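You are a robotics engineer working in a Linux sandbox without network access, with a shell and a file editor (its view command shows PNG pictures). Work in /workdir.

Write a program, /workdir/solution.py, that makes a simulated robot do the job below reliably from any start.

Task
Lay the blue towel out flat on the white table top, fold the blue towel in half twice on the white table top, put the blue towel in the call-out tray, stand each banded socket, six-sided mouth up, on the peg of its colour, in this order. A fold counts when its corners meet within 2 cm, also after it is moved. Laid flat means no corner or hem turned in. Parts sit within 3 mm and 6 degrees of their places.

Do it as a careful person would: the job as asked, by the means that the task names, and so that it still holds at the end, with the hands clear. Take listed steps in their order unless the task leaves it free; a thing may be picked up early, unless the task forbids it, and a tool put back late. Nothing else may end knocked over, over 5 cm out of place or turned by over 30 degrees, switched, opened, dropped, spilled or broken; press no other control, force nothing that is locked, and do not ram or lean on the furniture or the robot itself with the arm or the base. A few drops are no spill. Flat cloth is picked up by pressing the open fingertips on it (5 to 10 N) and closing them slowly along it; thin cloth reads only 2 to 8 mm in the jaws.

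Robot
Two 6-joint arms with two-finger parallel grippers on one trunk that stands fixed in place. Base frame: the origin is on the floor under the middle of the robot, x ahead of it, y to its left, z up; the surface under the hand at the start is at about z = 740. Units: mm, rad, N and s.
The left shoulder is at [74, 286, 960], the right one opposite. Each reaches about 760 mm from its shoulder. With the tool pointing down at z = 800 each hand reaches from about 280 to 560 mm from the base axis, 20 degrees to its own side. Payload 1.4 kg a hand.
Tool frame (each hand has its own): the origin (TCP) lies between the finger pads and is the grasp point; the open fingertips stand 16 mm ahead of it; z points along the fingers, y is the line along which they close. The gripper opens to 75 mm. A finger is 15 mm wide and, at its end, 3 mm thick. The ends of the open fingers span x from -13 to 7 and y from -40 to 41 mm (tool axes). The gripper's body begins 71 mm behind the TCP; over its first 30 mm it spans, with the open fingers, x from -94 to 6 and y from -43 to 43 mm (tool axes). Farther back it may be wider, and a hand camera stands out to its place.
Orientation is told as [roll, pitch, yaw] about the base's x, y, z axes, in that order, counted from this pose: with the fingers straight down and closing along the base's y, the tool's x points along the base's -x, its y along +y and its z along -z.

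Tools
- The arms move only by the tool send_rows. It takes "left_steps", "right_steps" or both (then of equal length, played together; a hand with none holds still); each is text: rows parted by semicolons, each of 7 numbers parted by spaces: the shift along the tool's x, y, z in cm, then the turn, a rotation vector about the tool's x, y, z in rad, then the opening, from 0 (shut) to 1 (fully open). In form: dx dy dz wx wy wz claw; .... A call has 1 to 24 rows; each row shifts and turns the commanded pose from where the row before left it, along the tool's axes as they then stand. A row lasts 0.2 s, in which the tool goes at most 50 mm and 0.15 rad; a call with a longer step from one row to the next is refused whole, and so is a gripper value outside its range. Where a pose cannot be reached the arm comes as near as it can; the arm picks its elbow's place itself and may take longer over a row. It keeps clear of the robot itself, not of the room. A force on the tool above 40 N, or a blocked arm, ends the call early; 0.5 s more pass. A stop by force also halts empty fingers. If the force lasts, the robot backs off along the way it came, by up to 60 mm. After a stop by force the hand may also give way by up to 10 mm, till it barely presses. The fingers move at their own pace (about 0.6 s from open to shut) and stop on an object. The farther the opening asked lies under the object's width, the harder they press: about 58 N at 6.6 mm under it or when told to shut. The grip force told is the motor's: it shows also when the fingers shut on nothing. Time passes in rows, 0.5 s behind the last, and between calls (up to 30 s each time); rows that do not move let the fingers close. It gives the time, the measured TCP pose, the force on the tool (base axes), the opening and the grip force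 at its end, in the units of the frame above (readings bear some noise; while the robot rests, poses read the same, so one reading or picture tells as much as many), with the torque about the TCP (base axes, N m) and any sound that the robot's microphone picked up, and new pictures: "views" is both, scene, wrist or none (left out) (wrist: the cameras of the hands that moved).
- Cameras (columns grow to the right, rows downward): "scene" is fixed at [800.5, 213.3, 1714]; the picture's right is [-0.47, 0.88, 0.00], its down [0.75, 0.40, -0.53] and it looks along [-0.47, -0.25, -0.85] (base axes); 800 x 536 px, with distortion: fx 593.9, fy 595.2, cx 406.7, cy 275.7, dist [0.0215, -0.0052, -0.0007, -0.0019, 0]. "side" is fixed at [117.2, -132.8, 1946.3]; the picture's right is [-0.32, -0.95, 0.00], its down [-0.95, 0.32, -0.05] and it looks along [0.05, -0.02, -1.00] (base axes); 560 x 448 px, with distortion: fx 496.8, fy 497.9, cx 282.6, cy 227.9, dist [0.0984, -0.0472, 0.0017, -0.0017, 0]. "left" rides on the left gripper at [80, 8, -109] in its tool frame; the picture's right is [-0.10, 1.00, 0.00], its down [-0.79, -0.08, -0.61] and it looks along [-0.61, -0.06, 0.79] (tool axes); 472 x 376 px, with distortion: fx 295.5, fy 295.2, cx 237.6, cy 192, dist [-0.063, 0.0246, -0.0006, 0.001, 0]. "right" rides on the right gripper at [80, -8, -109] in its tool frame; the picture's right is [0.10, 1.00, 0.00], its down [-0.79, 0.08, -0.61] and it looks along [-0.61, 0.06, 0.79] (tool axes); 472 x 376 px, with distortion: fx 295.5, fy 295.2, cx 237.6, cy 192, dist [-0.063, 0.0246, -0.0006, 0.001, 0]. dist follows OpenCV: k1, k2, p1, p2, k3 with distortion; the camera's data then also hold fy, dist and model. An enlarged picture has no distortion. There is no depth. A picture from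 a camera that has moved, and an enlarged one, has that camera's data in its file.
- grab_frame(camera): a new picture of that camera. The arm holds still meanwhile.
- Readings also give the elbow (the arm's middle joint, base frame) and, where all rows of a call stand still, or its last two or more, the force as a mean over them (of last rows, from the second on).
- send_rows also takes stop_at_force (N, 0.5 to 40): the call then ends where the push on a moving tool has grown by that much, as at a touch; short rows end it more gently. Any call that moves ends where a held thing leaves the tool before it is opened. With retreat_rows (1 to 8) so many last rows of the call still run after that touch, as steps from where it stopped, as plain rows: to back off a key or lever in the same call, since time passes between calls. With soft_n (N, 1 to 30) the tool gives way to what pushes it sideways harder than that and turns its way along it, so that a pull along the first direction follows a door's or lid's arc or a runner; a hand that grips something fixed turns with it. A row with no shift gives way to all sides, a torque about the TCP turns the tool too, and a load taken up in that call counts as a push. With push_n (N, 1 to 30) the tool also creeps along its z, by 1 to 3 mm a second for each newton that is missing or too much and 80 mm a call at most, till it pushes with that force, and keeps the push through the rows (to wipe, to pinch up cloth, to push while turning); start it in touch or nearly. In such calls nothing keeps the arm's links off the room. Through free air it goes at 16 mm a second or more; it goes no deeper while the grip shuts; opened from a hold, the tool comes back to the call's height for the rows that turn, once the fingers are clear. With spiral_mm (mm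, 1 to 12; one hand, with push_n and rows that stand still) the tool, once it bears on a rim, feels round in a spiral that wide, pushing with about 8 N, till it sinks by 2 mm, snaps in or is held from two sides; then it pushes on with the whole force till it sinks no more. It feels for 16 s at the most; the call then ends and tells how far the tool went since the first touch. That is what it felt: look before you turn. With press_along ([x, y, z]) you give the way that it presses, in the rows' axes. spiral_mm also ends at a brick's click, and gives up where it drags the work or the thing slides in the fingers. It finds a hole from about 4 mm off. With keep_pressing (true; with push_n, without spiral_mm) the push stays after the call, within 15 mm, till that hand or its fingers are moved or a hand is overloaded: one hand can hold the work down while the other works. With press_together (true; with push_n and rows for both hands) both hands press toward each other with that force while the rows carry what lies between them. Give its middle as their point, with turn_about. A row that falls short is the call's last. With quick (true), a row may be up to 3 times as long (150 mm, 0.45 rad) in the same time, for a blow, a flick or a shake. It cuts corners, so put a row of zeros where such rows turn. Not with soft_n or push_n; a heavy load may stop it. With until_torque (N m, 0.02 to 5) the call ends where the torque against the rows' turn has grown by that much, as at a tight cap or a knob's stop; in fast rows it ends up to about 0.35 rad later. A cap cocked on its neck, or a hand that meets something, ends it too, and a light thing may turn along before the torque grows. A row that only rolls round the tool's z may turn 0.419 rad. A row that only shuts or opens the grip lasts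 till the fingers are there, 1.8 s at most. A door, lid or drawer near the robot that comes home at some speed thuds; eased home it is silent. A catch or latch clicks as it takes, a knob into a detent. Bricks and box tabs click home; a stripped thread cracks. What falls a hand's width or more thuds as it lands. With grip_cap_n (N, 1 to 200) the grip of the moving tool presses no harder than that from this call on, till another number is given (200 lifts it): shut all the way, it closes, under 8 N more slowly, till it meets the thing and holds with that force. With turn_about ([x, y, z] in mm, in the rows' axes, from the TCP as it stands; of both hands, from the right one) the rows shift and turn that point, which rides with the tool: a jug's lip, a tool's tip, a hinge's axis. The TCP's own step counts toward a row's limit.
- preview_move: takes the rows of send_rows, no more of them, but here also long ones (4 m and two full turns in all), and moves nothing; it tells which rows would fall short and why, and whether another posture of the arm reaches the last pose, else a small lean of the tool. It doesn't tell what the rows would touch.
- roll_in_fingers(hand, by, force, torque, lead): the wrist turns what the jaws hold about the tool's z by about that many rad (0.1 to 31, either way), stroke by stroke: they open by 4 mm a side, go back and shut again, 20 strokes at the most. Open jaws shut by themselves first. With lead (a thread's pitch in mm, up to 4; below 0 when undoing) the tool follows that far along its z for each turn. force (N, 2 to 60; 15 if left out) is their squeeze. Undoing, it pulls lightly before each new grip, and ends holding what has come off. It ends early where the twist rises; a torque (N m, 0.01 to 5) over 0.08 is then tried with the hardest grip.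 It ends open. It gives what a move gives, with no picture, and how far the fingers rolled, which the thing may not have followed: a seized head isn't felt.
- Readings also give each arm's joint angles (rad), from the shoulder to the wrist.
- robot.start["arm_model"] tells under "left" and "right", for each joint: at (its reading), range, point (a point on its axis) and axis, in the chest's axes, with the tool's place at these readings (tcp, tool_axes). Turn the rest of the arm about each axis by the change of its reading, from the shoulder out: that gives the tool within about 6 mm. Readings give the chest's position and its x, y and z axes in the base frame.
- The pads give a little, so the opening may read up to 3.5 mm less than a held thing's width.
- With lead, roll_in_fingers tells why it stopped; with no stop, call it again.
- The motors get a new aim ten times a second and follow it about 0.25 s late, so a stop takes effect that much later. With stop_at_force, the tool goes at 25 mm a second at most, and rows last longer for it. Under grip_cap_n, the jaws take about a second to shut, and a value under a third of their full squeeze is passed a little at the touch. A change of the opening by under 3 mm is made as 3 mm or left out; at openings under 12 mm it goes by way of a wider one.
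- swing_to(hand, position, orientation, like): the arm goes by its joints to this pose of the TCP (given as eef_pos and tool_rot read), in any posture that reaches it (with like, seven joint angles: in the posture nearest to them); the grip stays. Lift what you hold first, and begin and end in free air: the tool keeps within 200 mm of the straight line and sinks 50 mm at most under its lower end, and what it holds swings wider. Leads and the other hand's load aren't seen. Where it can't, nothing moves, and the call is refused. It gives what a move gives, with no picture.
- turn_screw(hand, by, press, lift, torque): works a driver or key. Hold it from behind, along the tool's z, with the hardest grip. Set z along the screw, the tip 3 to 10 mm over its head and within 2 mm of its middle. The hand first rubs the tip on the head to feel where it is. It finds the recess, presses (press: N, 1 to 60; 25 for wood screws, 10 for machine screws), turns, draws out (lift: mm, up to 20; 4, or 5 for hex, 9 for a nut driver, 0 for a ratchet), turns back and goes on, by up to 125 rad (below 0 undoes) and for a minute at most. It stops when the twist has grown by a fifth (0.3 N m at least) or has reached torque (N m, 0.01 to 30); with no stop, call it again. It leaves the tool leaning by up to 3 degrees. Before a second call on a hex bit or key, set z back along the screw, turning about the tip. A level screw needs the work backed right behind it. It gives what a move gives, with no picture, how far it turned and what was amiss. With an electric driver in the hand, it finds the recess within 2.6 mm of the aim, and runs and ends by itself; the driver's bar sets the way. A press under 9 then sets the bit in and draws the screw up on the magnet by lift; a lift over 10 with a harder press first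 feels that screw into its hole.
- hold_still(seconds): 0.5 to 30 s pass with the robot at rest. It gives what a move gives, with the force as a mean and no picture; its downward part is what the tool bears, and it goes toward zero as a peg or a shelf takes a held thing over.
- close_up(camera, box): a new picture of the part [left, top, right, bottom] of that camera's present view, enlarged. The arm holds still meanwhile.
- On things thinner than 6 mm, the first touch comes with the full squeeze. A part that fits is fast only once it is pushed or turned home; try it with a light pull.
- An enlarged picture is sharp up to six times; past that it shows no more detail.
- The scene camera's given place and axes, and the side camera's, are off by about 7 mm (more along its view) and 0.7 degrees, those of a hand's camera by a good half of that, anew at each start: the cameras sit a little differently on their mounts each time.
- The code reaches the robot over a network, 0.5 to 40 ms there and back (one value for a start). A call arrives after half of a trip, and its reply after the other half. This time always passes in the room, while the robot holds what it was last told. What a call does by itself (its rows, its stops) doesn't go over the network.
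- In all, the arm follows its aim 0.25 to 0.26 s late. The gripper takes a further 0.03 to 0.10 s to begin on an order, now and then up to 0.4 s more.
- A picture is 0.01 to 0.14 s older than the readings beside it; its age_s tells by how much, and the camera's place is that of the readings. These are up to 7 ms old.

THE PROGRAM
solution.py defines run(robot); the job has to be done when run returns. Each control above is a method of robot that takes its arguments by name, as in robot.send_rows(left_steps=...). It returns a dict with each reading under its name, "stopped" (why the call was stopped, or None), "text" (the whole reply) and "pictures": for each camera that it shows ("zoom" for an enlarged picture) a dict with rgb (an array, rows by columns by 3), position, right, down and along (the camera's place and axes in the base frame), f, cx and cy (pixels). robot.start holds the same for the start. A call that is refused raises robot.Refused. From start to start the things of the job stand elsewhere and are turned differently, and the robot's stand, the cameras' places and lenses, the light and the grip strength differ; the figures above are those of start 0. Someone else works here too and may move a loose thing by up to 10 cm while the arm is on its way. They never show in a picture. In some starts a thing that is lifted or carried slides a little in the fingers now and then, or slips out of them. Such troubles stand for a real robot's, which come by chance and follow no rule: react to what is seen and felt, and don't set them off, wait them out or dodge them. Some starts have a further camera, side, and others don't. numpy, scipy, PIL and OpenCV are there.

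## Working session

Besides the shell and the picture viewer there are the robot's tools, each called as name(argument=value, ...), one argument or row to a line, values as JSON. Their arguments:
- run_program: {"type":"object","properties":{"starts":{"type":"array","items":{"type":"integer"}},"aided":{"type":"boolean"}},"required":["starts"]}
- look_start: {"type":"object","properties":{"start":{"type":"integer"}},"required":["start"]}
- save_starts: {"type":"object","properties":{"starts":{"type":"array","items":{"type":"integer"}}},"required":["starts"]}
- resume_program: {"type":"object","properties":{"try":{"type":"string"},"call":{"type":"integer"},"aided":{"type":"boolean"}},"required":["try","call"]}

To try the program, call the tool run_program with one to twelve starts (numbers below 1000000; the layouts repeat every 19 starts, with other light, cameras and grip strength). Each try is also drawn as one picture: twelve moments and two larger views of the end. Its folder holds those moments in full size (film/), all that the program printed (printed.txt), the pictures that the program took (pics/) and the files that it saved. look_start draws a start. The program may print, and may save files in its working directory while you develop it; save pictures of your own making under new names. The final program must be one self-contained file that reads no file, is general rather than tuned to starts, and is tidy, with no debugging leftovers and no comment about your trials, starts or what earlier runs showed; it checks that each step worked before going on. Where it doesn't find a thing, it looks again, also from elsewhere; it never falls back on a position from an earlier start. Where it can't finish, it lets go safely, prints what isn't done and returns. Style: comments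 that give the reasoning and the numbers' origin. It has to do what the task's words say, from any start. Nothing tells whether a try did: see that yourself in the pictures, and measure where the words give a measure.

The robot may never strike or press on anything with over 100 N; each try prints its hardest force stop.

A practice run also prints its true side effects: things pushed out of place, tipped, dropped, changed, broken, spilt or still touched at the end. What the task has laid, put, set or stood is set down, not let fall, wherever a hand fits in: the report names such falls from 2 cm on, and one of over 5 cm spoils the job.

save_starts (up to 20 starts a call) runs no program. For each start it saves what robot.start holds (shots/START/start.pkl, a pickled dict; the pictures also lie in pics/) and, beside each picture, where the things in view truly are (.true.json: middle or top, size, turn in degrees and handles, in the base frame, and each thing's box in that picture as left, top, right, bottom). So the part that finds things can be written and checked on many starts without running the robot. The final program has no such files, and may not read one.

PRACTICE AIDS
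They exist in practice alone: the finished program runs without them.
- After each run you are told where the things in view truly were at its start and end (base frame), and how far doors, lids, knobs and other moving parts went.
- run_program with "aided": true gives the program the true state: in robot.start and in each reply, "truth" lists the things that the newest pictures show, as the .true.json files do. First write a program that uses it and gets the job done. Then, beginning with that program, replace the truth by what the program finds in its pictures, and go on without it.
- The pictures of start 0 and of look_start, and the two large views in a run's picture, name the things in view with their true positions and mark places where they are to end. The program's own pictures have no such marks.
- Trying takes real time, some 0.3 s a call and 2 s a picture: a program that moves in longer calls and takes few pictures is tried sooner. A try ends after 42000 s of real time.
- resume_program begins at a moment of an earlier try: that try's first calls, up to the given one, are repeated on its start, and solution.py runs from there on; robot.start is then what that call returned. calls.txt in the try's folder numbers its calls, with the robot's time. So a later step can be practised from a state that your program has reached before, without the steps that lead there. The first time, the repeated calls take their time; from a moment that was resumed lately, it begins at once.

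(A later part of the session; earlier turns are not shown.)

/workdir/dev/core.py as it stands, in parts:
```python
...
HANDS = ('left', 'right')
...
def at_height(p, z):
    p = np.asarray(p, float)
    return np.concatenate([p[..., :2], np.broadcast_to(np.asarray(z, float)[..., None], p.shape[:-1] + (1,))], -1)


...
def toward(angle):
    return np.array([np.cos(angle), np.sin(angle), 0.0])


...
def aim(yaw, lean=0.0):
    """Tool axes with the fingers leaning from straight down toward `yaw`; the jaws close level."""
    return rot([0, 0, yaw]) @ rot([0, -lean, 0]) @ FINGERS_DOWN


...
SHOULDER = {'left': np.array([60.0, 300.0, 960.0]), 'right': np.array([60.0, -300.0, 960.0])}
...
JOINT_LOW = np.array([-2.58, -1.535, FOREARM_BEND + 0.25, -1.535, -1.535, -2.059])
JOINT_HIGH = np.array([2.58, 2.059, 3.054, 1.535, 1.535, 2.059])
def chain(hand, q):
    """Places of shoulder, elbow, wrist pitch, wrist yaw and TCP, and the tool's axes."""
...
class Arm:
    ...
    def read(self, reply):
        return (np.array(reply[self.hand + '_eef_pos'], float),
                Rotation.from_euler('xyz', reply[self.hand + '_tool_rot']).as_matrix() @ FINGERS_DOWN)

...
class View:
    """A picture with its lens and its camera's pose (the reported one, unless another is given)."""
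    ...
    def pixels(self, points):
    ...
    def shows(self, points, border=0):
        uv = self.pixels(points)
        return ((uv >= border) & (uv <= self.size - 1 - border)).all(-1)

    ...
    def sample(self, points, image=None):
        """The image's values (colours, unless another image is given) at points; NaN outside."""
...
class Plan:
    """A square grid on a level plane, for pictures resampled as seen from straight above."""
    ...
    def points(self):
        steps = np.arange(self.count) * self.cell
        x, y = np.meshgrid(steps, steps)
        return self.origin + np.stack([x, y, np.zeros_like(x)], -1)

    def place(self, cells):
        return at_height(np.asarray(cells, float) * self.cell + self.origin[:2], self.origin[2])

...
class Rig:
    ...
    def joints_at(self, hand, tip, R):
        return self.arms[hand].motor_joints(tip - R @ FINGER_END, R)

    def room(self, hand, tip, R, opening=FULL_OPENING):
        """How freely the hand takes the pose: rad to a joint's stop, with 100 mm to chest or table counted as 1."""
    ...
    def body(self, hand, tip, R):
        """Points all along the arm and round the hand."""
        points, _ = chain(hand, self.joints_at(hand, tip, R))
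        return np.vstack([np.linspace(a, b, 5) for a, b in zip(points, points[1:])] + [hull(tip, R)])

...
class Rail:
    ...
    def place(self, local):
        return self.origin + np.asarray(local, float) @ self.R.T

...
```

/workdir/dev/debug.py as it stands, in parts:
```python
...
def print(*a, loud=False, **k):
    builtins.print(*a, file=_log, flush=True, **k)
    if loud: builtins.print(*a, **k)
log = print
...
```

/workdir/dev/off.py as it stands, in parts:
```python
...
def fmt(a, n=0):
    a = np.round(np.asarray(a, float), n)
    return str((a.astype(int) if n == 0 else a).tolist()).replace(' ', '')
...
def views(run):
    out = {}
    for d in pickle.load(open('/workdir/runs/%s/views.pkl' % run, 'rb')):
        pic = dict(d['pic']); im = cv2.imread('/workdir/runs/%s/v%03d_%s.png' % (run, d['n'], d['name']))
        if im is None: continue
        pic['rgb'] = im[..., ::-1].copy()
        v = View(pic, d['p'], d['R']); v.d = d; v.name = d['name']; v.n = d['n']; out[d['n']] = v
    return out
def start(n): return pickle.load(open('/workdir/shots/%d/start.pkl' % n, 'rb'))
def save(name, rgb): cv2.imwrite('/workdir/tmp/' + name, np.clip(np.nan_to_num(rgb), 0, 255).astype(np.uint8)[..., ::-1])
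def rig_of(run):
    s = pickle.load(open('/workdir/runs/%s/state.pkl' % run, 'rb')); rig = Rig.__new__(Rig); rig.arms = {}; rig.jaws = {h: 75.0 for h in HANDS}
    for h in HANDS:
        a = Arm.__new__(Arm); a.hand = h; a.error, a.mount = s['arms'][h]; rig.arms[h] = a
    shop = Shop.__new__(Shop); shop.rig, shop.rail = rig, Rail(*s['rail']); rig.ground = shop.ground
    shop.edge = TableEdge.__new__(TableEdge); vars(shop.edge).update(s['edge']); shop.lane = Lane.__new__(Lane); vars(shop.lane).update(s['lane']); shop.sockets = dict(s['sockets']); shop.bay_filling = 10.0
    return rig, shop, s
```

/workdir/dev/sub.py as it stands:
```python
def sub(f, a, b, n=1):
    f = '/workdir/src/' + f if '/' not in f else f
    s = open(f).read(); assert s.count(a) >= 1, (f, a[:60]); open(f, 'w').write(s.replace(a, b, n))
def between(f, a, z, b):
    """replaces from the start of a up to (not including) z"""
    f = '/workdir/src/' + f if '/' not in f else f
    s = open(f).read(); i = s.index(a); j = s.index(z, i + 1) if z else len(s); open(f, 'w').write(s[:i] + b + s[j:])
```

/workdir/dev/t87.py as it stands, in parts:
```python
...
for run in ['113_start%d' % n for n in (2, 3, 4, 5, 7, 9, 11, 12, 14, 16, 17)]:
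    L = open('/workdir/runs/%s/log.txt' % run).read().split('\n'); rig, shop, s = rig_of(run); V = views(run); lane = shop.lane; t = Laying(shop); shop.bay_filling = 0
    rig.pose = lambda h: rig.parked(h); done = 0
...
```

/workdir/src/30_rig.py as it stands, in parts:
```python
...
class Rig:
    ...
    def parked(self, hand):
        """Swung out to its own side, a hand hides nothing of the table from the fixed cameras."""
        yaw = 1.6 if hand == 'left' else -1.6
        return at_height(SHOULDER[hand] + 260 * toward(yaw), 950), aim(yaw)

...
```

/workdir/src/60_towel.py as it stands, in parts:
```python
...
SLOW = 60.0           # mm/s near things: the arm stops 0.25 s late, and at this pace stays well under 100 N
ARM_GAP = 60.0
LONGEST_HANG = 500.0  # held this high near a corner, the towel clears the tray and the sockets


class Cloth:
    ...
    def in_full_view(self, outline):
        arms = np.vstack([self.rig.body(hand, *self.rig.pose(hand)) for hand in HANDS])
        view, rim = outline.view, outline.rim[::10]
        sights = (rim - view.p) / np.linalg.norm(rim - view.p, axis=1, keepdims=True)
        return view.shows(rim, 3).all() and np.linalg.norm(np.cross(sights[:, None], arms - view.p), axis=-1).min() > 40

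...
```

```bash
cd /workdir/dev && python3 lay4.py 124 | cut -c1-900; grep -n "flat?" ../runs/124_start35/log.txt | head -30
```

```text
19: -20 Ao63 i98(BT -2,5,9,3 12,1,3,4) o74 i100(gF 2,0,0,1 0,15,2,5) p100(gF 1,0,0,1 0,15,2,4) o72 o76 i91(gF 13,33,-3,5 3,8,4,3) w99(gF 2,10,-1,-1 1,11,3,3) p99(gF 1,10,-1,-1 1,11,3,4) S1 S2 S3
20: -21 Ao64 i94(BT -1,13,-1,3 4,2,3,4) o69 i89(gF -6,42,-4,31 1,9,2,4) w99(gF -3,12,-3,1 0,6,1,4) w100(gF -3,8,-1,0 0,6,1,4) S1 S2 S3
25: -19 AoX34 Ao67 i93(BT -3,24,1,20 1,2,3,0) o69 i100(gF -1,0,0,1 2,2,3,2) S1 S2 S3
27: -22 AoX48 Ao59 i99(BT -2,4,5,2 4,1,5,3) o68 i100(gF 1,1,1,4 1,3,3,2) S1 S2 S3
29: -18 Ao62 i97(BT 3,2,-3,4 9,0,8,2) o69 i96(gF 3,25,-6,2 0,4,5,4) w100(gF -2,8,-4,0 1,2,4,3) S1 S2 S3
30: -24 Ao66 i30 AoX37 AoX36 AoX32 AoX33 AoX37 AoX35 AoX48 Ao69 i98(BT 0,7,3,1 13,3,5,5) o69 i100(gF -1,1,4,4 1,1,2,10) p100(gF 0,1,3,4 1,1,2,7) S1 S2 S3
32: -22 AoX44 AoX32 AoX29 Ao63 i94(BT -1,16,0,27 8,5,6,7) o60 i100(gF -4,9,0,2 1,7,3,3) S1 S2 S3
33: -20 Ao57 i90(B? 9,8,0,35 0,6,5,6) w90(B? 9,7,0,35 1,7,4,5) i98(BT 4,2,3,3 4,1,4,5) o70 i101(gF -3,2,2,1 1,4,2,1) S1 S2 S3
34: -20 Ao29 AoX44
35: -20 Ao32 Ao33 AoX45 AoX32 Ao41 AoX43 Ao73 i99(gF -2,18,5,1 1,9,4,2) w96(gF 0,41,4,4 1,9,4,1) i90(gF 2,37,1,36 1,6,5,4) w93(gF 11,50,4,10 3,6,4,3) w92(gF 16,55,6,16 3,6,5,2) i91(gF 15,72,3,4 1,8,5,2) w91(gF 19,72,2,4 1,8,4,2) o67 o68 i100(gF -2,12,0,2 1,9,0,2) w96(gF 4,38,-1,4 1,8,0,2) oX96(gF 5,39,-1,4 1,8,0,2) oX96(gF 6,40,-1,4 1,9,0,2) Ao71 i95(gF -1,18,14,17 1,9,5,12) o68 o63 i98(gF 2,30,-3,-1 1,13,5,5) w95(gF 13,50,-2,3 1,9,5,6) i81 o44 AoX37 AoX42 Ao62 o74 i99(gF -2,13,4,4 1,9,3,9) w95(gF 0,36,2,7 1,9,4,9) i90(gF 1,36,1,43 6,6,4,9) w93(gF 10,50,1,13 4,6,4,9) w91(gF 17,56,5,24 4,6,4,9) i61
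36: -19 Ao56 i89(g? -3,34,-4,35 3,3,2,6) w100(gF -5,5,-4,1 1,2,2,6) S1 S2 S3
37: -16 AoX33 AoX28 Ao56 o54 i102(BF -5,2,-2,0 1,2,2,1) S1 S2 -27 AoX32 Ao67 i92(g? 5,3,-1,55 7,3,2,5) w91(g? 7,3,-1,56 5,5,2,5) i100(gF 4,2,4,4 4,2,1,25) p100(gF 4,2,4,4 3,2,1,25) o76 o68 i101(gF -4,-2,-2,1 1,4,2,20) p102(gF -5,-2,-6,-2 2,3,2,26) o70 o56 i83 o57 o62 i77 Ao63 i96(BF -2,4,0,27 14,1,4,1) w99(BF -4,4,6,2 14,2,5,0) p100(BF -5,6,2,0 13,2,4,1) o55 o62 i100(BF -5,4,0,1 18,1,0,0) p101(BF -4,4,-1,-1 12,1,0,1) S1 S2 S3 -25 AoX38 Ao62 o54 i81 o60 i84
97:flat? short by [315,53,337,41] area 0.200 blunt [27,3,12,3] turn None
155:flat? short by [-27,189,7,165] area 0.323 blunt [92,1,10,14] turn None
217:flat? short by [9,195,30,130] area 0.327 blunt [95,14,20,14] turn None
292:flat? short by [19,164,-12,112] area 0.453 blunt [102,8,21,22] turn None
321:flat? short by [173,195,137,118] area 0.323 blunt [0,3,9,11] turn None
374:flat? short by [-2,91,29,127] area 0.409 blunt [121,5,5,7] turn None
430:flat? short by [127,197,13,159] area 0.427 blunt [2,6,6,16] turn None
500:flat? short by [1,98,0,56] area 0.728 blunt [2,9,7,4] turn None
529:flat? short by [-2,18,5,1] area 0.987 blunt [1,9,4,2] turn False
545:flat? short by [0,41,4,4] area 0.956 blunt [1,9,4,1] turn False
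571:flat? short by [2,37,1,36] area 0.900 blunt [1,6,5,4] turn False
586:flat? short by [11,50,4,10] area 0.927 blunt [3,6,4,3] turn False
601:flat? short by [16,55,6,16] area 0.919 blunt [3,6,5,2] turn False
627:flat? short by [15,72,3,4] area 0.906 blunt [1,8,5,2] turn False
630:flat? short by [19,72,2,4] area 0.907 blunt [1,8,4,2] turn False
654:flat? short by [3,114,1,88] area 0.668 blunt [2,5,13,3] turn True
678:flat? short by [4,95,1,97] area 0.681 blunt [0,8,0,5] turn False
707:flat? short by [-2,12,0,2] area 0.997 blunt [1,9,0,2] turn False
723:flat? short by [4,38,-1,4] area 0.961 blunt [1,8,0,2] turn False
734:flat? short by [5,39,-1,4] area 0.960 blunt [1,8,0,2] turn False
745:flat? short by [6,40,-1,4] area 0.958 blunt [1,9,0,2] turn False
799:flat? short by [5,94,6,74] area 0.706 blunt [2,6,2,24] turn None
826:flat? short by [-1,18,14,17] area 0.949 blunt [1,9,5,12] turn False
850:flat? short by [6,96,1,88] area 0.684 blunt [2,4,4,1] turn True
877:flat? short by [2,116,-3,111] area 0.629 blunt [1,2,0,1] turn False
904:flat? short by [2,30,-3,-1] area 0.978 blunt [1,13,5,5] turn False
920:flat? short by [13,50,-2,3] area 0.948 blunt [1,9,5,6] turn False
948:flat? short by [1,2,2,6] area 0.812 blunt [1,123,6,6] turn False
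974:flat? short by [6,123,-32,148] area 0.439 blunt [10,104,10,13] turn True
1018:flat? short by [-39,204,-28,217] area 0.374 blunt [2,22,6,17] turn None
```

```bash
cd /workdir/dev && sed -n '500,546p;700,725p' ../runs/124_start35/log.txt | cut -c1-230; cat c2.py
```

```text
flat? short by [1,98,0,56] area 0.728 blunt [2,9,7,4] turn None
near hem [[236,-148,742],[269,-569,742]] 423 outward True
  #545 t1045 r24 l [296,-71,884] F[-4,7,-2] o75.0 g0 
  #546 t1046 r5 l [271,-153,811] F[-3,6,0] o75.0 g0 
  #549 t1050 r9 r [302,-550,806] F[-2,4,1] o74.5 g0 
  #552 t1052 r1 l [268,-162,782] F[3,-6,0] o48.0 g0 | r [293,-559,786] F[2,0,0] o47.5 g0 
  #553 t1053 r3 l [268,-166,757] F[0,2,1] o48.0 g0 | r [291,-559,754] F[-1,0,2] o47.5 g0 
  #554 t1054 r1 l [267,-164,745] F[6,-10,1] o47.8 g0 | r [290,-559,748] F[2,-3,-1] o47.5 g0 
  #555 t1056 r8 l [267,-163,743] F[2,-4,10] o47.8 g0 
  #556 t1058 r8 r [291,-559,742] F[-1,0,10] o47.5 g0 
  #557 t1062 r11 l [267,-163,742] F[1,1,9] o2.2 g52 | r [290,-556,742] F[0,-3,11] o2.5 g52 
  #558 t1063 r2 l [266,-163,759] F[-3,4,-1] o2.2 g52 | r [291,-557,762] F[2,-3,-2] o2.5 g52 
  #559 t1066 r11 l [344,-157,1046] F[4,-8,4] o2.2 g52 | r [345,-539,1047] F[-4,3,-5] o2.5 g52 
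  #560 t1069 r12 r [342,-565,1048] F[-1,5,-3] o2.5 g52 
  #561 t1072 r12 r [340,-575,1047] F[-2,8,-2] o2.5 g52 
span 397.6373802487334
     towel [[332,-159,1030],[368,-149,826],[356,-571,812],[342,-586,1030]] 0.11 top 1072.0 apart ['219', '484']
LAY inward 397.6373802487334
  #563 t1077 r24 l [383,-150,825] F[-3,2,0] o2.2 g52 | r [382,-563,825] F[1,2,2] o2.2 g52 
  #564 t1078 r3 l [323,-150,794] F[-3,3,1] o2.2 g52 | r [324,-564,793] F[4,-3,-1] o2.2 g52 
  #565 t1079 r4 l [332,-149,750] F[-4,6,1] o2.2 g52 | r [336,-560,751] F[-1,2,5] o2.5 g52 
  #566 t1082 r8 l [333,-150,743] F[-1,0,5] o2.2 g52 | r [336,-559,744] F[1,1,3] o2.5 g52 
  #567 t1085 r16 l [272,-145,747] F[4,-8,6] o55.5 g0 | r [276,-562,746] F[5,0,6] o55.8 g0 
  #568 t1086 r3 l [283,-132,798] F[1,-2,-1] o56.0 g0 | r [291,-569,800] F[0,1,-2] o56.0 g0 
  #569 t1092 r24 l [217,492,939] F[2,4,1] o75.0 g0 | r [51,-561,951] F[0,1,0] o75.0 g0 
  #570 t1094 r6 l [56,560,949] F[0,-4,-2] o75.0 g0 | r [51,-561,951] F[0,1,-1] o75.0 g0 
survey at 572 2
     towel [[231,-126,744],[526,-124,741],[528,-550,744],[240,-560,741]] 1.0 top 747.0 apart ['295', '521']
diagonals 5.5
flat? short by [-2,18,5,1] area 0.987 blunt [1,9,4,2] turn False
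  #573 t1099 r24 l [314,18,890] F[-5,4,-1] o75.0 g0 
  #574 t1101 r7 l [268,-128,809] F[-4,4,0] o75.0 g0 
  #577 t1104 r9 r [274,-543,806] F[0,1,2] o75.0 g0 
  #580 t1107 r2 l [235,-141,783] F[2,-1,0] o0.0 g36 | r [263,-553,784] F[1,0,0] o0.0 g40 
  #581 t1108 r3 l [235,-142,754] F[-3,5,0] o0.0 g36 | r [264,-553,754] F[-1,2,1] o0.0 g40 
  #582 t1109 r1 l [234,-141,748] F[0,1,1] o0.0 g36 | r [264,-554,747] F[1,1,1] o0.0 g40 
  #583 t1111 r8 l [233,-142,746] F[3,-4,5] o0.0 g36 
  #584 t1113 r8 r [264,-554,743] F[2,-3,5] o0.0 g40 
  #585 t1115 r8 l [203,-134,747] F[5,-6,7] o0.0 g35 | r [239,-559,743] F[2,1,8] o0.0 g40 
  #586 t1116 r3 l [219,-124,800] F[0,2,-1] o0.0 g36 | r [253,-565,797] F[1,-1,-3] o0.0 g40 
  #587 t1122 r24 l [211,475,941] F[2,3,1] o74.5 g0 | r [51,-561,948] F[0,-1,-1] o74.5 g0 
  #588 t1123 r6 l [52,558,950] F[0,-4,-2] o74.5 g0 | r [51,-561,948] F[1,-1,-1] o74.5 g0 
survey at 590 2
     towel [[198,-127,745],[493,-119,741],[504,-545,744],[214,-553,741]] 0.98 top 747.0 apart ['295', '517']
diagonals 19.0
flat? short by [0,41,4,4] area 0.956 blunt [1,9,4,1] turn False
near hem [[200,-128,742],[262,-557,742]] 434 wiped True
  #751 t1418 r16 l [270,-145,747] F[4,-5,6] o56.0 g0 | r [277,-558,746] F[4,0,10] o55.5 g0 
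  #752 t1419 r3 l [283,-133,799] F[0,0,-1] o56.5 g0 | r [291,-564,799] F[1,-1,-4] o56.0 g0 
  #753 t1424 r24 l [217,489,938] F[2,5,2] o75.0 g0 | r [53,-561,950] F[0,-2,1] o75.0 g0 
  #754 t1426 r6 l [57,559,951] F[1,-4,-2] o75.0 g0 | r [53,-560,950] F[1,-2,1] o75.0 g0 
survey at 756 2
     towel [[230,-128,743],[525,-124,741],[536,-556,748],[242,-561,741]] 1.0 top 748.0 apart ['295', '526']
diagonals 17.1
flat? short by [-2,12,0,2] area 0.997 blunt [1,9,0,2] turn False
  #757 t1432 r24 l [318,19,888] F[-5,4,-1] o75.0 g0 
  #758 t1434 r7 l [271,-127,808] F[-2,3,0] o75.0 g0 
  #761 t1437 r8 r [272,-548,807] F[0,0,0] o75.0 g0 
  #764 t1439 r2 l [233,-143,782] F[-1,2,-1] o0.0 g40 | r [265,-555,786] F[0,0,2] o0.0 g34 
  #765 t1440 r3 l [233,-144,756] F[0,-1,2] o0.0 g40 | r [263,-555,753] F[-1,1,2] o0.0 g34 
  #766 t1441 r1 l [232,-143,747] F[5,-8,1] o0.0 g40 | r [265,-555,747] F[-3,4,2] o0.0 g34 
  #767 t1443 r8 l [231,-143,746] F[3,-4,5] o0.0 g40 
  #768 t1446 r8 r [265,-555,743] F[0,0,5] o0.0 g34 
  #769 t1448 r8 l [202,-135,747] F[4,-5,7] o0.0 g40 | r [238,-562,743] F[4,1,9] o0.0 g34 
  #770 t1449 r3 l [217,-127,801] F[-3,4,-1] o0.0 g40 | r [253,-569,796] F[-1,0,-2] o0.0 g34 
  #771 t1454 r24 l [215,476,942] F[2,2,2] o74.8 g0 | r [52,-561,950] F[0,-2,0] o75.0 g0 
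  #772 t1456 r6 l [57,562,953] F[0,-3,-1] o74.8 g0 | r [52,-561,950] F[0,-3,0] o75.0 g0 
survey at 774 2
     towel [[197,-133,743],[492,-123,741],[509,-556,748],[215,-557,741]] 0.99 top 749.0 apart ['295', '525']
diagonals 29.7
flat? short by [4,38,-1,4] area 0.961 blunt [1,8,0,2] turn False
near hem [[199,-134,742],[265,-562,742]] 433 wiped True
  #775 t1462 r24 l [271,-69,881] F[-4,6,0] o74.8 g0 
"""c2.py cols size half RUN:n ... : crops round the towel"""
from off import *
cols, size, half = map(int, sys.argv[1:4]); out = []; cache = {}
for a in sys.argv[4:]:
    run, n = a.split(':'); V = cache.setdefault(run, None) or views(run); cache[run] = V; v = V[int(n)]
    b = blueness(v) > 0.2; lab, k = ndimage.label(b); c = v.d['corners']
    u = v.pixels(c.mean(0)) if c is not None else v.size / 2
    sizes = np.bincount(lab.ravel()); cand = [j for j in range(1, k + 1) if sizes[j] > 1500]
    j = min(cand, key=lambda j: np.abs(np.argwhere(lab == j)[:, ::-1] - u).sum(1).min()); P = np.argwhere(lab == j)[:, ::-1]
    m = (P.min(0) + P.max(0)) / 2; h = np.ptp(P, axis=0).max() / 2 * half / 100; s = size / 2 / h
    im = cv2.warpAffine(v.rgb, np.array([[s, 0, size / 2 - s * m[0]], [0, s, size * .4 - s * m[1]]]), (size, int(size * .8)), flags=cv2.INTER_CUBIC)
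    cv2.putText(im, a, (5, 15), 0, .5, (255, 255, 0), 1); out.append(im)
while len(out) % cols: out.append(out[0] * 0)
save('a.png', np.vstack([np.hstack(out[k:k + cols]) for k in range(0, len(out), cols)]))
```

```bash
cd /workdir/dev && ls ../runs/124_start35/ | grep -E "v(57[0-9]|59[0-1]|75[5-7]|77[3-4])" | tr '\n' ' '; python3 c2.py 2 560 110 124_start35:572 124_start35:590 124_start35:756 124_start35:774
```

```text
v571_scene.png v572_side.png v576_left.png v579_right.png v590_side.png v755_scene.png v756_side.png v773_scene.png v774_side.png 
```

View /workdir/tmp/a.png

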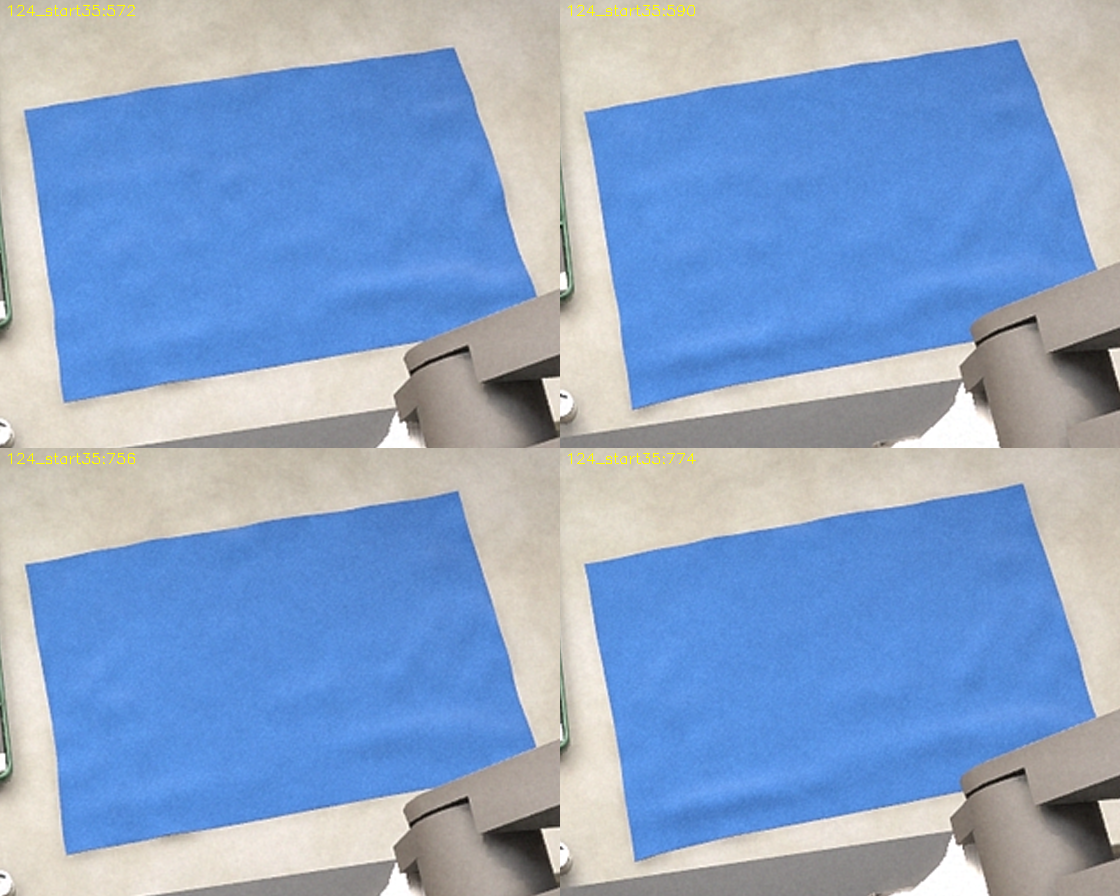

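```bash
cd /workdir/dev && cat off.py | head -40; cat > t90.py <<'EOF'
from off import *
import glob, pickle
V = views('124_start35'); v = V[590]; rig = rig_of('124_start35')
print(v.p.round(), v.d['poses']['right'][0].round())
pts, _ = chain('right', rig.joints_at('right', *v.d['poses']['right'])); print(np.round(pts))
im = v.rgb.copy()
for p in rig.body('right', *v.d['poses']['right']):
    cv2.circle(im, tuple(int(x) for x in v.pixels(p)), 2, (255, 0, 0), -1)
for p in v.d['corners']: cv2.circle(im, tuple(int(x) for x in v.pixels(p)), 2, (255, 255, 0), -1)
save('a.png', im)
print(JOINT_LOW, JOINT_HIGH)
P = []
for f in sorted(glob.glob('/workdir/shots/*/start.pkl')):
    s = pickle.load(open(f, 'rb'))
    if 'side' in s['pictures']: P.append(s['pictures']['side']['position'])
P = np.array(P); print(len(P), P.min(0), P.max(0)); print(np.round(P[np.argsort(P[:, 0])][:8]))
EOF
python3 t90.py
```

```text
import sys, pickle, glob, json
sys.path.insert(0, '/workdir/dev')
from core import *
np.set_printoptions(suppress=True, linewidth=200, precision=1)
def fmt(a, n=0):
    a = np.round(np.asarray(a, float), n)
    return str((a.astype(int) if n == 0 else a).tolist()).replace(' ', '')
import core
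core.fmt = fmt; core.Q = {}; core.log = lambda *a, **k: None
def views(run):
    out = {}
    for d in pickle.load(open('/workdir/runs/%s/views.pkl' % run, 'rb')):
        pic = dict(d['pic']); im = cv2.imread('/workdir/runs/%s/v%03d_%s.png' % (run, d['n'], d['name']))
        if im is None: continue
        pic['rgb'] = im[..., ::-1].copy()
        v = View(pic, d['p'], d['R']); v.d = d; v.name = d['name']; v.n = d['n']; out[d['n']] = v
    return out
def start(n): return pickle.load(open('/workdir/shots/%d/start.pkl' % n, 'rb'))
def save(name, rgb): cv2.imwrite('/workdir/tmp/' + name, np.clip(np.nan_to_num(rgb), 0, 255).astype(np.uint8)[..., ::-1])
def rig_of(run):
    s = pickle.load(open('/workdir/runs/%s/state.pkl' % run, 'rb')); rig = Rig.__new__(Rig); rig.arms = {}; rig.jaws = {h: 75.0 for h in HANDS}
    for h in HANDS:
        a = Arm.__new__(Arm); a.hand = h; a.error, a.mount = s['arms'][h]; rig.arms[h] = a
    shop = Shop.__new__(Shop); shop.rig, shop.rail = rig, Rail(*s['rail']); rig.ground = shop.ground
    shop.edge = TableEdge.__new__(TableEdge); vars(shop.edge).update(s['edge']); shop.lane = Lane.__new__(Lane); vars(shop.lane).update(s['lane']); shop.sockets = dict(s['sockets']); shop.bay_filling = 10.0
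    return rig, shop, s
[ -60. -179. 1824.] [  51. -561.  948.]Traceback (most recent call last):
  File "/workdir/dev/t90.py", line 5, in <module>
    pts, _ = chain('right', rig.joints_at('right', *v.d['poses']['right'])); print(np.round(pts))
                            ^^^^^^^^^^^^^
AttributeError: 'tuple' object has no attribute 'joints_at'
```

View /workdir/tmp/a.png

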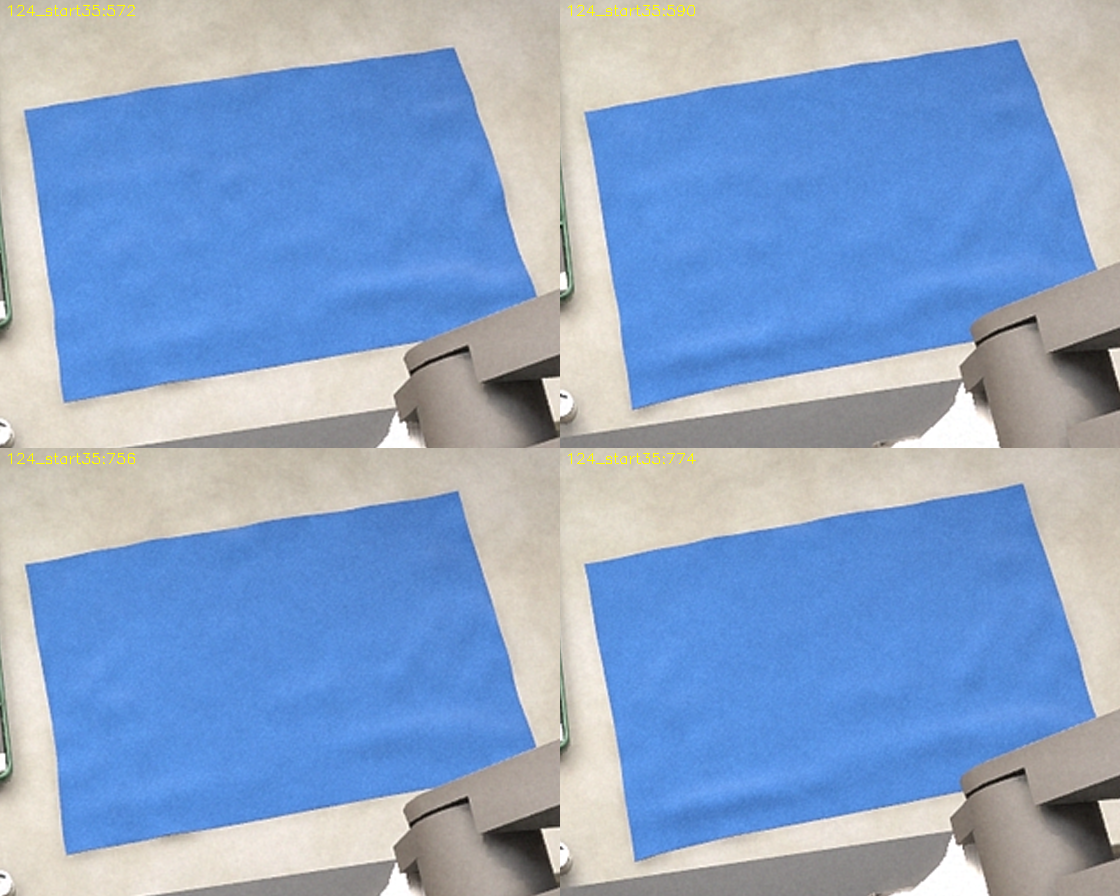

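```bash
cd /workdir/dev && sed -i "s/rig = rig_of('124_start35')/rig = rig_of('124_start35')[0]/" t90.py && python3 t90.py
```

```text
[ -60. -179. 1824.] [  51. -561.  948.]
[[  59. -320.  960.]
 [  59. -349. 1222.]
 [  51. -601. 1206.]
 [  51. -605. 1132.]
 [  59. -572.  964.]]
[-2.6 -1.5  0.5 -1.5 -1.5 -2.1] [2.6 2.1 3.1 1.5 1.5 2.1]
38 [ -15.9 -818.2 1427.5] [ 829.9  765.8 2228.6]
[[ -16.   -6. 1840.]
 [  -4.  316. 2133.]
 [  31. -172. 1845.]
 [  37.   -6. 1857.]
 [  51.  -49. 1852.]
 [  60.  145. 1839.]
 [  67. -212. 1868.]
 [  81. -187. 1831.]]
```

View /workdir/tmp/a.png

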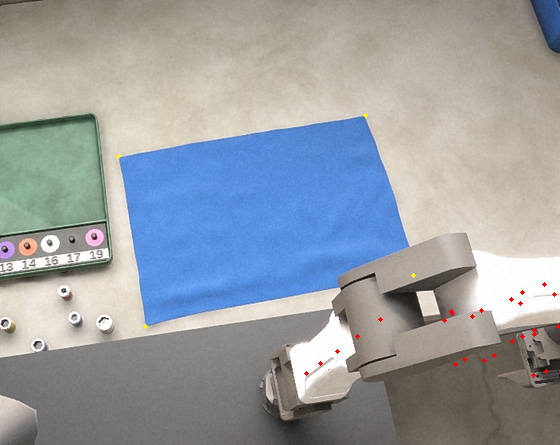

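```bash
cd /workdir/dev && cat > t91.py <<'EOF'
from off import *
import os
for d in sorted(glob.glob('/workdir/runs/124_start*') + glob.glob('/workdir/runs/11[0-9]_start*')):
    run = os.path.basename(d)
    if not os.path.exists(d + '/views.pkl') or not os.path.exists(d + '/state.pkl'): continue
    try: rig, shop, s = rig_of(run)
    except Exception: continue
    if 'side' not in s['fixed']: continue
    lane = shop.lane; out = []
    rim = np.array([lane.place(o, sd, 2) for o in (0, 30, 150, 300) for sd in np.linspace(0, 440, 12)])
    for name in ('side', 'scene'):
        p = s['fixed'][name][1]; sights = (rim - p) / np.linalg.norm(rim - p, axis=1, keepdims=True)
        for y in (1.6, 2.0, 2.3):
            arms = np.vstack([rig.body(h, at_height(SHOULDER[h] + 260 * toward(w * y), 950), aim(w * y)) for h, w in zip(HANDS, (1, -1))])
            out.append(np.linalg.norm(np.cross(sights[:, None], arms - p), axis=-1).min())
    if out[0] < 110: print(run, fmt(s['fixed']['side'][1]), fmt(lane.origin[:2]), fmt(out))
EOF
python3 t91.py
```

```text
110_start16 [125,-183,1869] [195,-140] [94,125,135,218,225,229]
111_start16 [125,-183,1869] [195,-140] [94,125,135,218,225,229]
112_start16 [125,-183,1869] [195,-140] [94,125,135,218,225,229]
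113_start16 [124,-183,1870] [195,-140] [94,125,135,218,225,229]
113_start3 [94,-33,2215] [195,-180] [60,100,112,165,173,178]
113_start5 [61,146,1832] [195,-250] [78,99,110,253,258,261]
113_start9 [-14,-6,1838] [195,-180] [21,40,52,199,224,229]
124_start19 [190,-332,2292] [195,-130] [102,143,148,189,196,201]
124_start27 [92,-317,2208] [195,-140] [99,128,139,243,249,253]
124_start29 [-43,11,1815] [195,-180] [11,26,37,227,245,249]
124_start32 [-34,73,2185] [195,-190] [43,68,80,238,244,248]
124_start35 [-60,-179,1824] [195,-140] [24,42,52,244,249,253]
124_start36 [31,-224,1841] [195,-160] [80,98,109,253,259,263]
```

```bash
cd /workdir/dev && cat > t92.py <<'EOF'
from off import *
R = [rig_of(r) for r in ('113_start9', '124_start29', '124_start32', '124_start35')]
for y, r, z in ((1.6, 260, 950), (2.0, 260, 950), (2.0, 320, 930), (2.0, 360, 930), (2.2, 320, 930), (2.2, 360, 930), (2.4, 320, 930), (1.9, 400, 930)):
    out = []
    for rig, shop, s in R:
        lane = shop.lane; rim = np.array([lane.place(o, sd, 2) for o in (25, 150, 300) for sd in np.linspace(0, 440, 12)])
        p = s['fixed']['side'][1]; sights = (rim - p) / np.linalg.norm(rim - p, axis=1, keepdims=True)
        poses = {h: (at_height(SHOULDER[h] + r * toward(w * y), z), aim(w * y)) for h, w in zip(HANDS, (1, -1))}
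        arms = np.vstack([rig.body(h, *poses[h]) for h in HANDS])
        out.append(np.linalg.norm(np.cross(sights[:, None], arms - p), axis=-1).min())
    print(y, r, z, fmt(out), fmt(poses['right'][0]), '%.2f' % rig.room('right', *poses['right']), fmt(chain('right', rig.joints_at('right', *poses['right']))[0][1]))
EOF
python3 t92.py; for s in 19 20 25 27 29 30 32 33 35 36 37; do echo -n "$s: "; grep "^survey at" ../runs/124_start$s/log.txt | awk '{printf "%s", $4}'; echo; done
```

```text
1.6 260 950 [35,21,62,37] [52,-560,950] 0.33 [59,-347,1223]
2.0 260 950 [53,39,84,55] [-48,-536,950] 0.33 [40,-343,1223]
2.0 320 930 [83,68,109,81] [-73,-591,930] 0.35 [16,-398,1209]
2.0 360 930 [98,84,120,103] [-90,-627,930] 0.28 [-1,-434,1191]
2.2 320 930 [98,83,124,100] [-128,-559,930] 0.35 [-3,-388,1209]
2.2 360 930 [106,97,124,113] [-152,-591,930] 0.28 [-26,-419,1191]
2.4 320 930 [109,96,126,115] [-176,-516,930] 0.19 [-19,-374,1209]
1.9 400 930 [98,85,118,107] [-69,-679,930] 0.16 [0,-478,1163]
19: 22222222222222222
20: 2222222222221
25: 222221111222
27: 2222222222221
29: 22221211221
30: 222222222222222222222222222222222221
32: 22222222222222221
33: 2222111111222
35: 2222222222222222222222222222222222222222222222222222222222
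36: 222222221
37: 2222222222222222222222222222222222222222222222222222222
```

```bash
cd /workdir/dev && cat > t93.py <<'EOF'
from off import *
ims = []
for n in (29, 35, 22, 6, 13, 31):
    s = start(n); im = s['pictures']['scene']['rgb']; ims.append(cv2.resize(im, (420, 281), interpolation=cv2.INTER_AREA))
save('a.png', np.vstack([np.hstack(ims[:3]), np.hstack(ims[3:])]))
EOF
python3 t93.py
```

```text
Traceback (most recent call last):
  File "/workdir/dev/t93.py", line 4, in <module>
    s = start(n); im = s['pictures']['scene']['rgb']; ims.append(cv2.resize(im, (420, 281), interpolation=cv2.INTER_AREA))
  File "/workdir/dev/off.py", line 18, in start
    def start(n): return pickle.load(open('/workdir/shots/%d/start.pkl' % n, 'rb'))
                                     ~~~~^^^^^^^^^^^^^^^^^^^^^^^^^^^^^^^^^^^^^^^^^
FileNotFoundError: [Errno 2] No such file or directory: '/workdir/shots/29/start.pkl'
```

View /workdir/tmp/a.png

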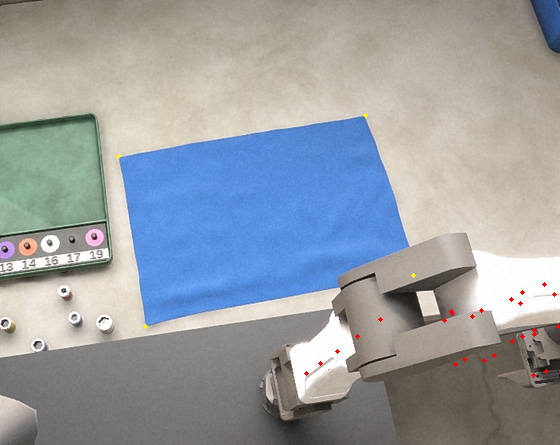

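```bash
cd /workdir/dev && cat > t93.py <<'EOF'
from off import *
ims = []
for n in (10, 16, 3, 6, 13, 12, 109, 102, 107):
    s = start(n); pic = s['pictures']['scene']; v = View(pic); im = pic['rgb'].copy()
    for w in (1, -1):
        for z in (740, 930): cv2.circle(im, tuple(int(x) for x in v.pixels(np.array([-90, w * 565, z]))), 6, (255, 0, 0) if z > 800 else (255, 255, 0), -1)
    ims.append(cv2.resize(im, (380, 255), interpolation=cv2.INTER_AREA))
save('a.png', np.vstack([np.hstack(ims[k:k + 3]) for k in (0, 3, 6)]))
EOF
python3 t93.py && echo ok
```

```text
ok
```

View /workdir/tmp/a.png

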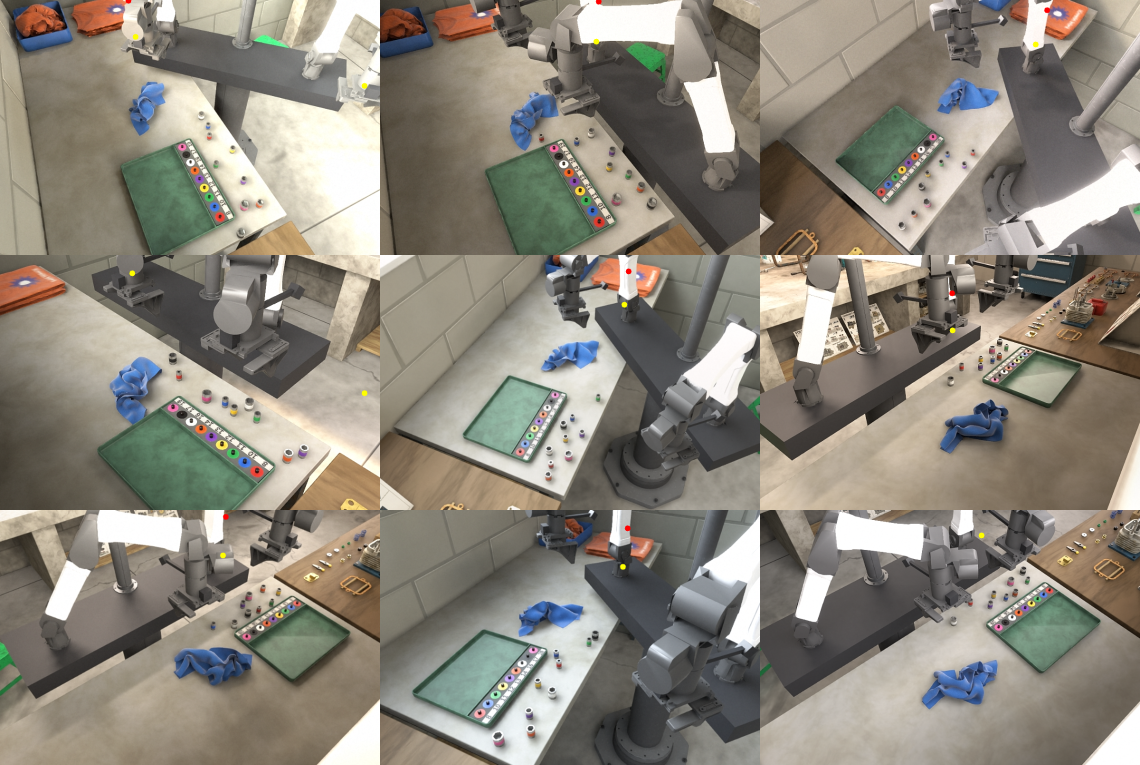

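```bash
cd /workdir/dev && python3 - <<'EOF'
from sub import *
sub('30_rig.py', '''        """Swung out to its own side, a hand hides nothing of the table from the fixed cameras."""
        yaw = 1.6 if hand == 'left' else -1.6
        return at_height(SHOULDER[hand] + 260 * toward(yaw), 950), aim(yaw)''', '''        """Swung out and back, an arm hides nothing of the table, not even from a camera over the robot's back."""
        yaw = 2.1 if hand == 'left' else -2.1
        return at_height(SHOULDER[hand] + 315 * toward(yaw), 940), aim(yaw)''')
sub('60_towel.py', '''        return view.shows(rim, 3).all() and np.linalg.norm(np.cross(sights[:, None], arms - view.p), axis=-1).min() > 40''',
'''        return view.shows(rim, 3).all() and np.linalg.norm(np.cross(sights[:, None], arms - view.p), axis=-1).min() > FOREARM_HALF''')
sub('60_towel.py', '''ARM_GAP = 60.0
''', '''ARM_GAP = 60.0
FOREARM_HALF = 60.0   # half of the arm's widest link, from pictures
''')
EOF
cat tab.py | head -30; python3 tab.py 124 | cut -c1-250; grep -n "RES state1" -A3 ../runs/124_start3[27]/log.txt | cut -c1-200
```

```text
"""corners through the folds, in the order near-left, near-right, far-right, far-left of the flat towel"""
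import sys, glob, re, pickle, numpy as np
for b in sys.argv[1:]:
  for d in sorted(glob.glob('/workdir/runs/%s_start*' % b), key=lambda d: int(d.split('start')[1])):
    if not glob.glob(d + '/state.pkl'): continue
    L = open(d + '/log.txt').read().split('\n'); lane = pickle.load(open(d + '/state.pkl', 'rb'))['lane']
    A = np.array([lane['side'], lane['out'], [0, 0, 1]]); order = None; c = None
    for i, l in enumerate(L):
        if l.startswith('     towel'): c = np.array(eval(l.split()[1]), float)
        if l.startswith('flat?'): flat = l
        if l.startswith('fold1') and c is not None:
            u = (c - c.mean(0)) @ A.T
            if np.ptp(u[:, 1]) > 250:
                order = [int(np.argmax(u[:, :2] @ w)) for w in ((-1, -1), (1, -1), (1, 1), (-1, 1))]
                print(d.split('/')[-1], 'BAD ' if order[0] % 2 else 'good', order, 'z', (c[order, 2] - 740).astype(int), 'blunt', flat.split()[7], 'skew', flat.split()[9])
        if l.startswith('RES state') and order:
            s = int(l[9]); k = c[order]
            if s == 1: print('     s1 FL-NL', ((k[3] - k[0]) @ A.T).astype(int), 'FR-NR', ((k[2] - k[1]) @ A.T).astype(int))
            elif np.ptp(k, axis=0).max() < 100:
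                B = A
                if s == 3:
                    print('     s3 d%.0f' % np.linalg.norm(k[:, None] - k, axis=-1).max(), 'z', (k[:, 2] - 740).astype(int)); continue
                print('     s%d d%.0f' % (s, np.linalg.norm(k[:, None] - k, axis=-1).max()), 'rel NR: FR', ((k[2] - k[1]) @ B.T).astype(int), 'FL', ((k[3] - k[1]) @ B.T).astype(int), 'NL', ((k[0] - k[1]) @ B.T).astype(int))
124_start19 good [2, 1, 0, 3] z [2 1 1 1] blunt [1,11,3,4] skew False
     s1 FL-NL [5 1 0] FR-NR [ 5 16  3]
     s2 d16 rel NR: FR [2 2 2] FL [9 3 6] NL [10  8  9]
     s3 d15 z [15  5  7 12]
124_start20 good [0, 3, 2, 1] z [1 1 6 1] blunt [0,6,1,4] skew False
     s1 FL-NL [4 0 2] FR-NR [6 4 7]
     s2 d17 rel NR: FR [6 6 2] FL [9 2 2] NL [ 6 14  4]
     s3 d13 z [9 5 7 8]
124_start25 good [2, 1, 0, 3] z [4 1 1 1] blunt [2,2,3,2] skew False
     s1 FL-NL [4 4 1] FR-NR [3 2 1]
     s2 d7 rel NR: FR [3 1 2] FL [2 0 3] NL [1 1 7]
     s3 d5 z [10  5  7  8]
124_start27 good [0, 3, 2, 1] z [1 1 1 1] blunt [1,3,3,2] skew False
     s1 FL-NL [ 2  5 -1] FR-NR [1 5 2]
     s2 d18 rel NR: FR [3 4 2] FL [ 1 10  7] NL [ 0 15  8]
     s3 d14 z [14  5  7 12]
124_start29 good [2, 1, 0, 3] z [3 1 1 1] blunt [1,2,4,3] skew False
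     s1 FL-NL [6 2 1] FR-NR [2 0 1]
     s2 d14 rel NR: FR [4 0 1] FL [ 8 -2  3] NL [12  1  6]
     s3 d12 z [11  5  7  8]
124_start30 good [2, 1, 0, 3] z [3 8 1 9] blunt [1,1,2,7] skew False
     s1 FL-NL [10  3 11] FR-NR [4 1 1]
     s2 d15 rel NR: FR [4 1 2] FL [-1  7  1] NL [ 0 12  9]
     s3 d15 z [15  5  6  6]
124_start32 good [0, 3, 2, 1] z [1 6 3 1] blunt [1,7,3,3] skew False
     s1 FL-NL [ 5 47  0] FR-NR [3 0 5]
     s2 d20 rel NR: FR [4 0 1] FL [-2  4 13] NL [ 2  3 20]
     s3 d18 z [20  5  6 18]
124_start33 good [0, 3, 2, 1] z [ 1  1 12  1] blunt [1,4,2,1] skew False
     s1 FL-NL [1 4 0] FR-NR [0 3 4]
     s2 d9 rel NR: FR [0 2 2] FL [5 2 4] NL [4 5 6]
     s3 d9 z [12  6  8 10]
124_start36 good [0, 3, 2, 1] z [1 1 1 1] blunt [1,2,2,6] skew False
     s1 FL-NL [3 0 1] FR-NR [-3  4  4]
     s2 d8 rel NR: FR [-1  0  2] FL [0 1 4] NL [-1  6  5]
     s3 d6 z [10  5  7  9]
124_start37 BAD  [3, 0, 1, 2] z [1 1 9 1] blunt [1,2,2,1] skew False
     s1 FL-NL [2 7 0] FR-NR [-2  5  9]
     s2 d24 rel NR: FR [2 0 2] FL [-4 15  5] NL [-12  18   5]
124_start37 BAD  [1, 2, 3, 0] z [22  1 11  3] blunt [12,1,0,1] skew False
     s1 FL-NL [-27  37   0] FR-NR [-7 10  5]
     s2 d60 rel NR: FR [-26  -6   1] FL [4 9 0] NL [-45 -20  16]
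     s3 d70 z [23 10  9 10]
../runs/124_start32/log.txt:370:RES state1 t799 #395 open 0.51 d01 48 d23 6 d03 434 d12 429 d02 438 d13 425
../runs/124_start32/log.txt-371-folded? over [2,3,4,-4] blunt [5,2,2,8] area 1.014
../runs/124_start32/log.txt-372-fold2 [255,-146,740] -92 0.0 438
../runs/124_start32/log.txt-373-  #396 t801 r6 r [225,-558,866] F[-1,0,1] o75.0 g0 
--
../runs/124_start37/log.txt:296:RES state1 t630 #320 open 0.51 d01 11 d23 8 d03 437 d12 432 d02 434 d13 434
../runs/124_start37/log.txt-297-folded? over [2,2,2,5] blunt [2,0,3,2] area 1.050
../runs/124_start37/log.txt-298-fold2 [280,119,740] -88 0.1 433
../runs/124_start37/log.txt-299-  #321 t633 r10 r [275,-287,867] F[0,1,1] o74.8 g0 
--
../runs/124_start37/log.txt:1004:RES state1 t2025 #1034 open 0.51 d01 46 d23 14 d03 431 d12 414 d02 439 d13 407
../runs/124_start37/log.txt-1005-folded? over [3,-1,7,4] blunt [1,1,6,4] area 1.048
../runs/124_start37/log.txt-1006-fold2 [281,119,740] -88 0.1 436
../runs/124_start37/log.txt-1007-  #1035 t2028 r10 r [275,-291,867] F[0,0,2] o75.1 g0 
```

```bash
cd /workdir/dev && cat > t94.py <<'EOF'
"""packets: rectified views in both fixed cameras"""
from off import *
import re
out = []
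for a in sys.argv[2:]:
    run, k = a.split(':'); V = views(run); L = open('/workdir/runs/%s/log.txt' % run).read()
    n = int(re.findall(r'RES state%s t\d+ #(\d+)' % sys.argv[1], L)[int(k)]); ims = []
    for m in sorted(j for j in V if j <= n)[-2:]:
        v = V[m]; c = v.d['corners']; mid = c.mean(0) if sys.argv[1] != '1' else c[np.argsort(c[:, 1])[-2:]].mean(0)
        plan = Plan(at_height(mid, 746), 75, 0.7); im = np.nan_to_num(v.sample(plan.points())).astype(np.uint8).copy()
        im = np.clip((im.astype(float) - 100) * 1.3 + 120, 0, 255).astype(np.uint8)
        cv2.putText(im, a[4:] + v.name, (3, 12), 0, .4, (255, 0, 0), 1); ims.append(im)
    out.append(np.vstack(ims))
save('a.png', np.hstack(out))
EOF
python3 t94.py 2 124_start37:1 124_start37:0 124_start32:0 124_start27:0 124_start25:0 && echo ok
```

```text
ok
```

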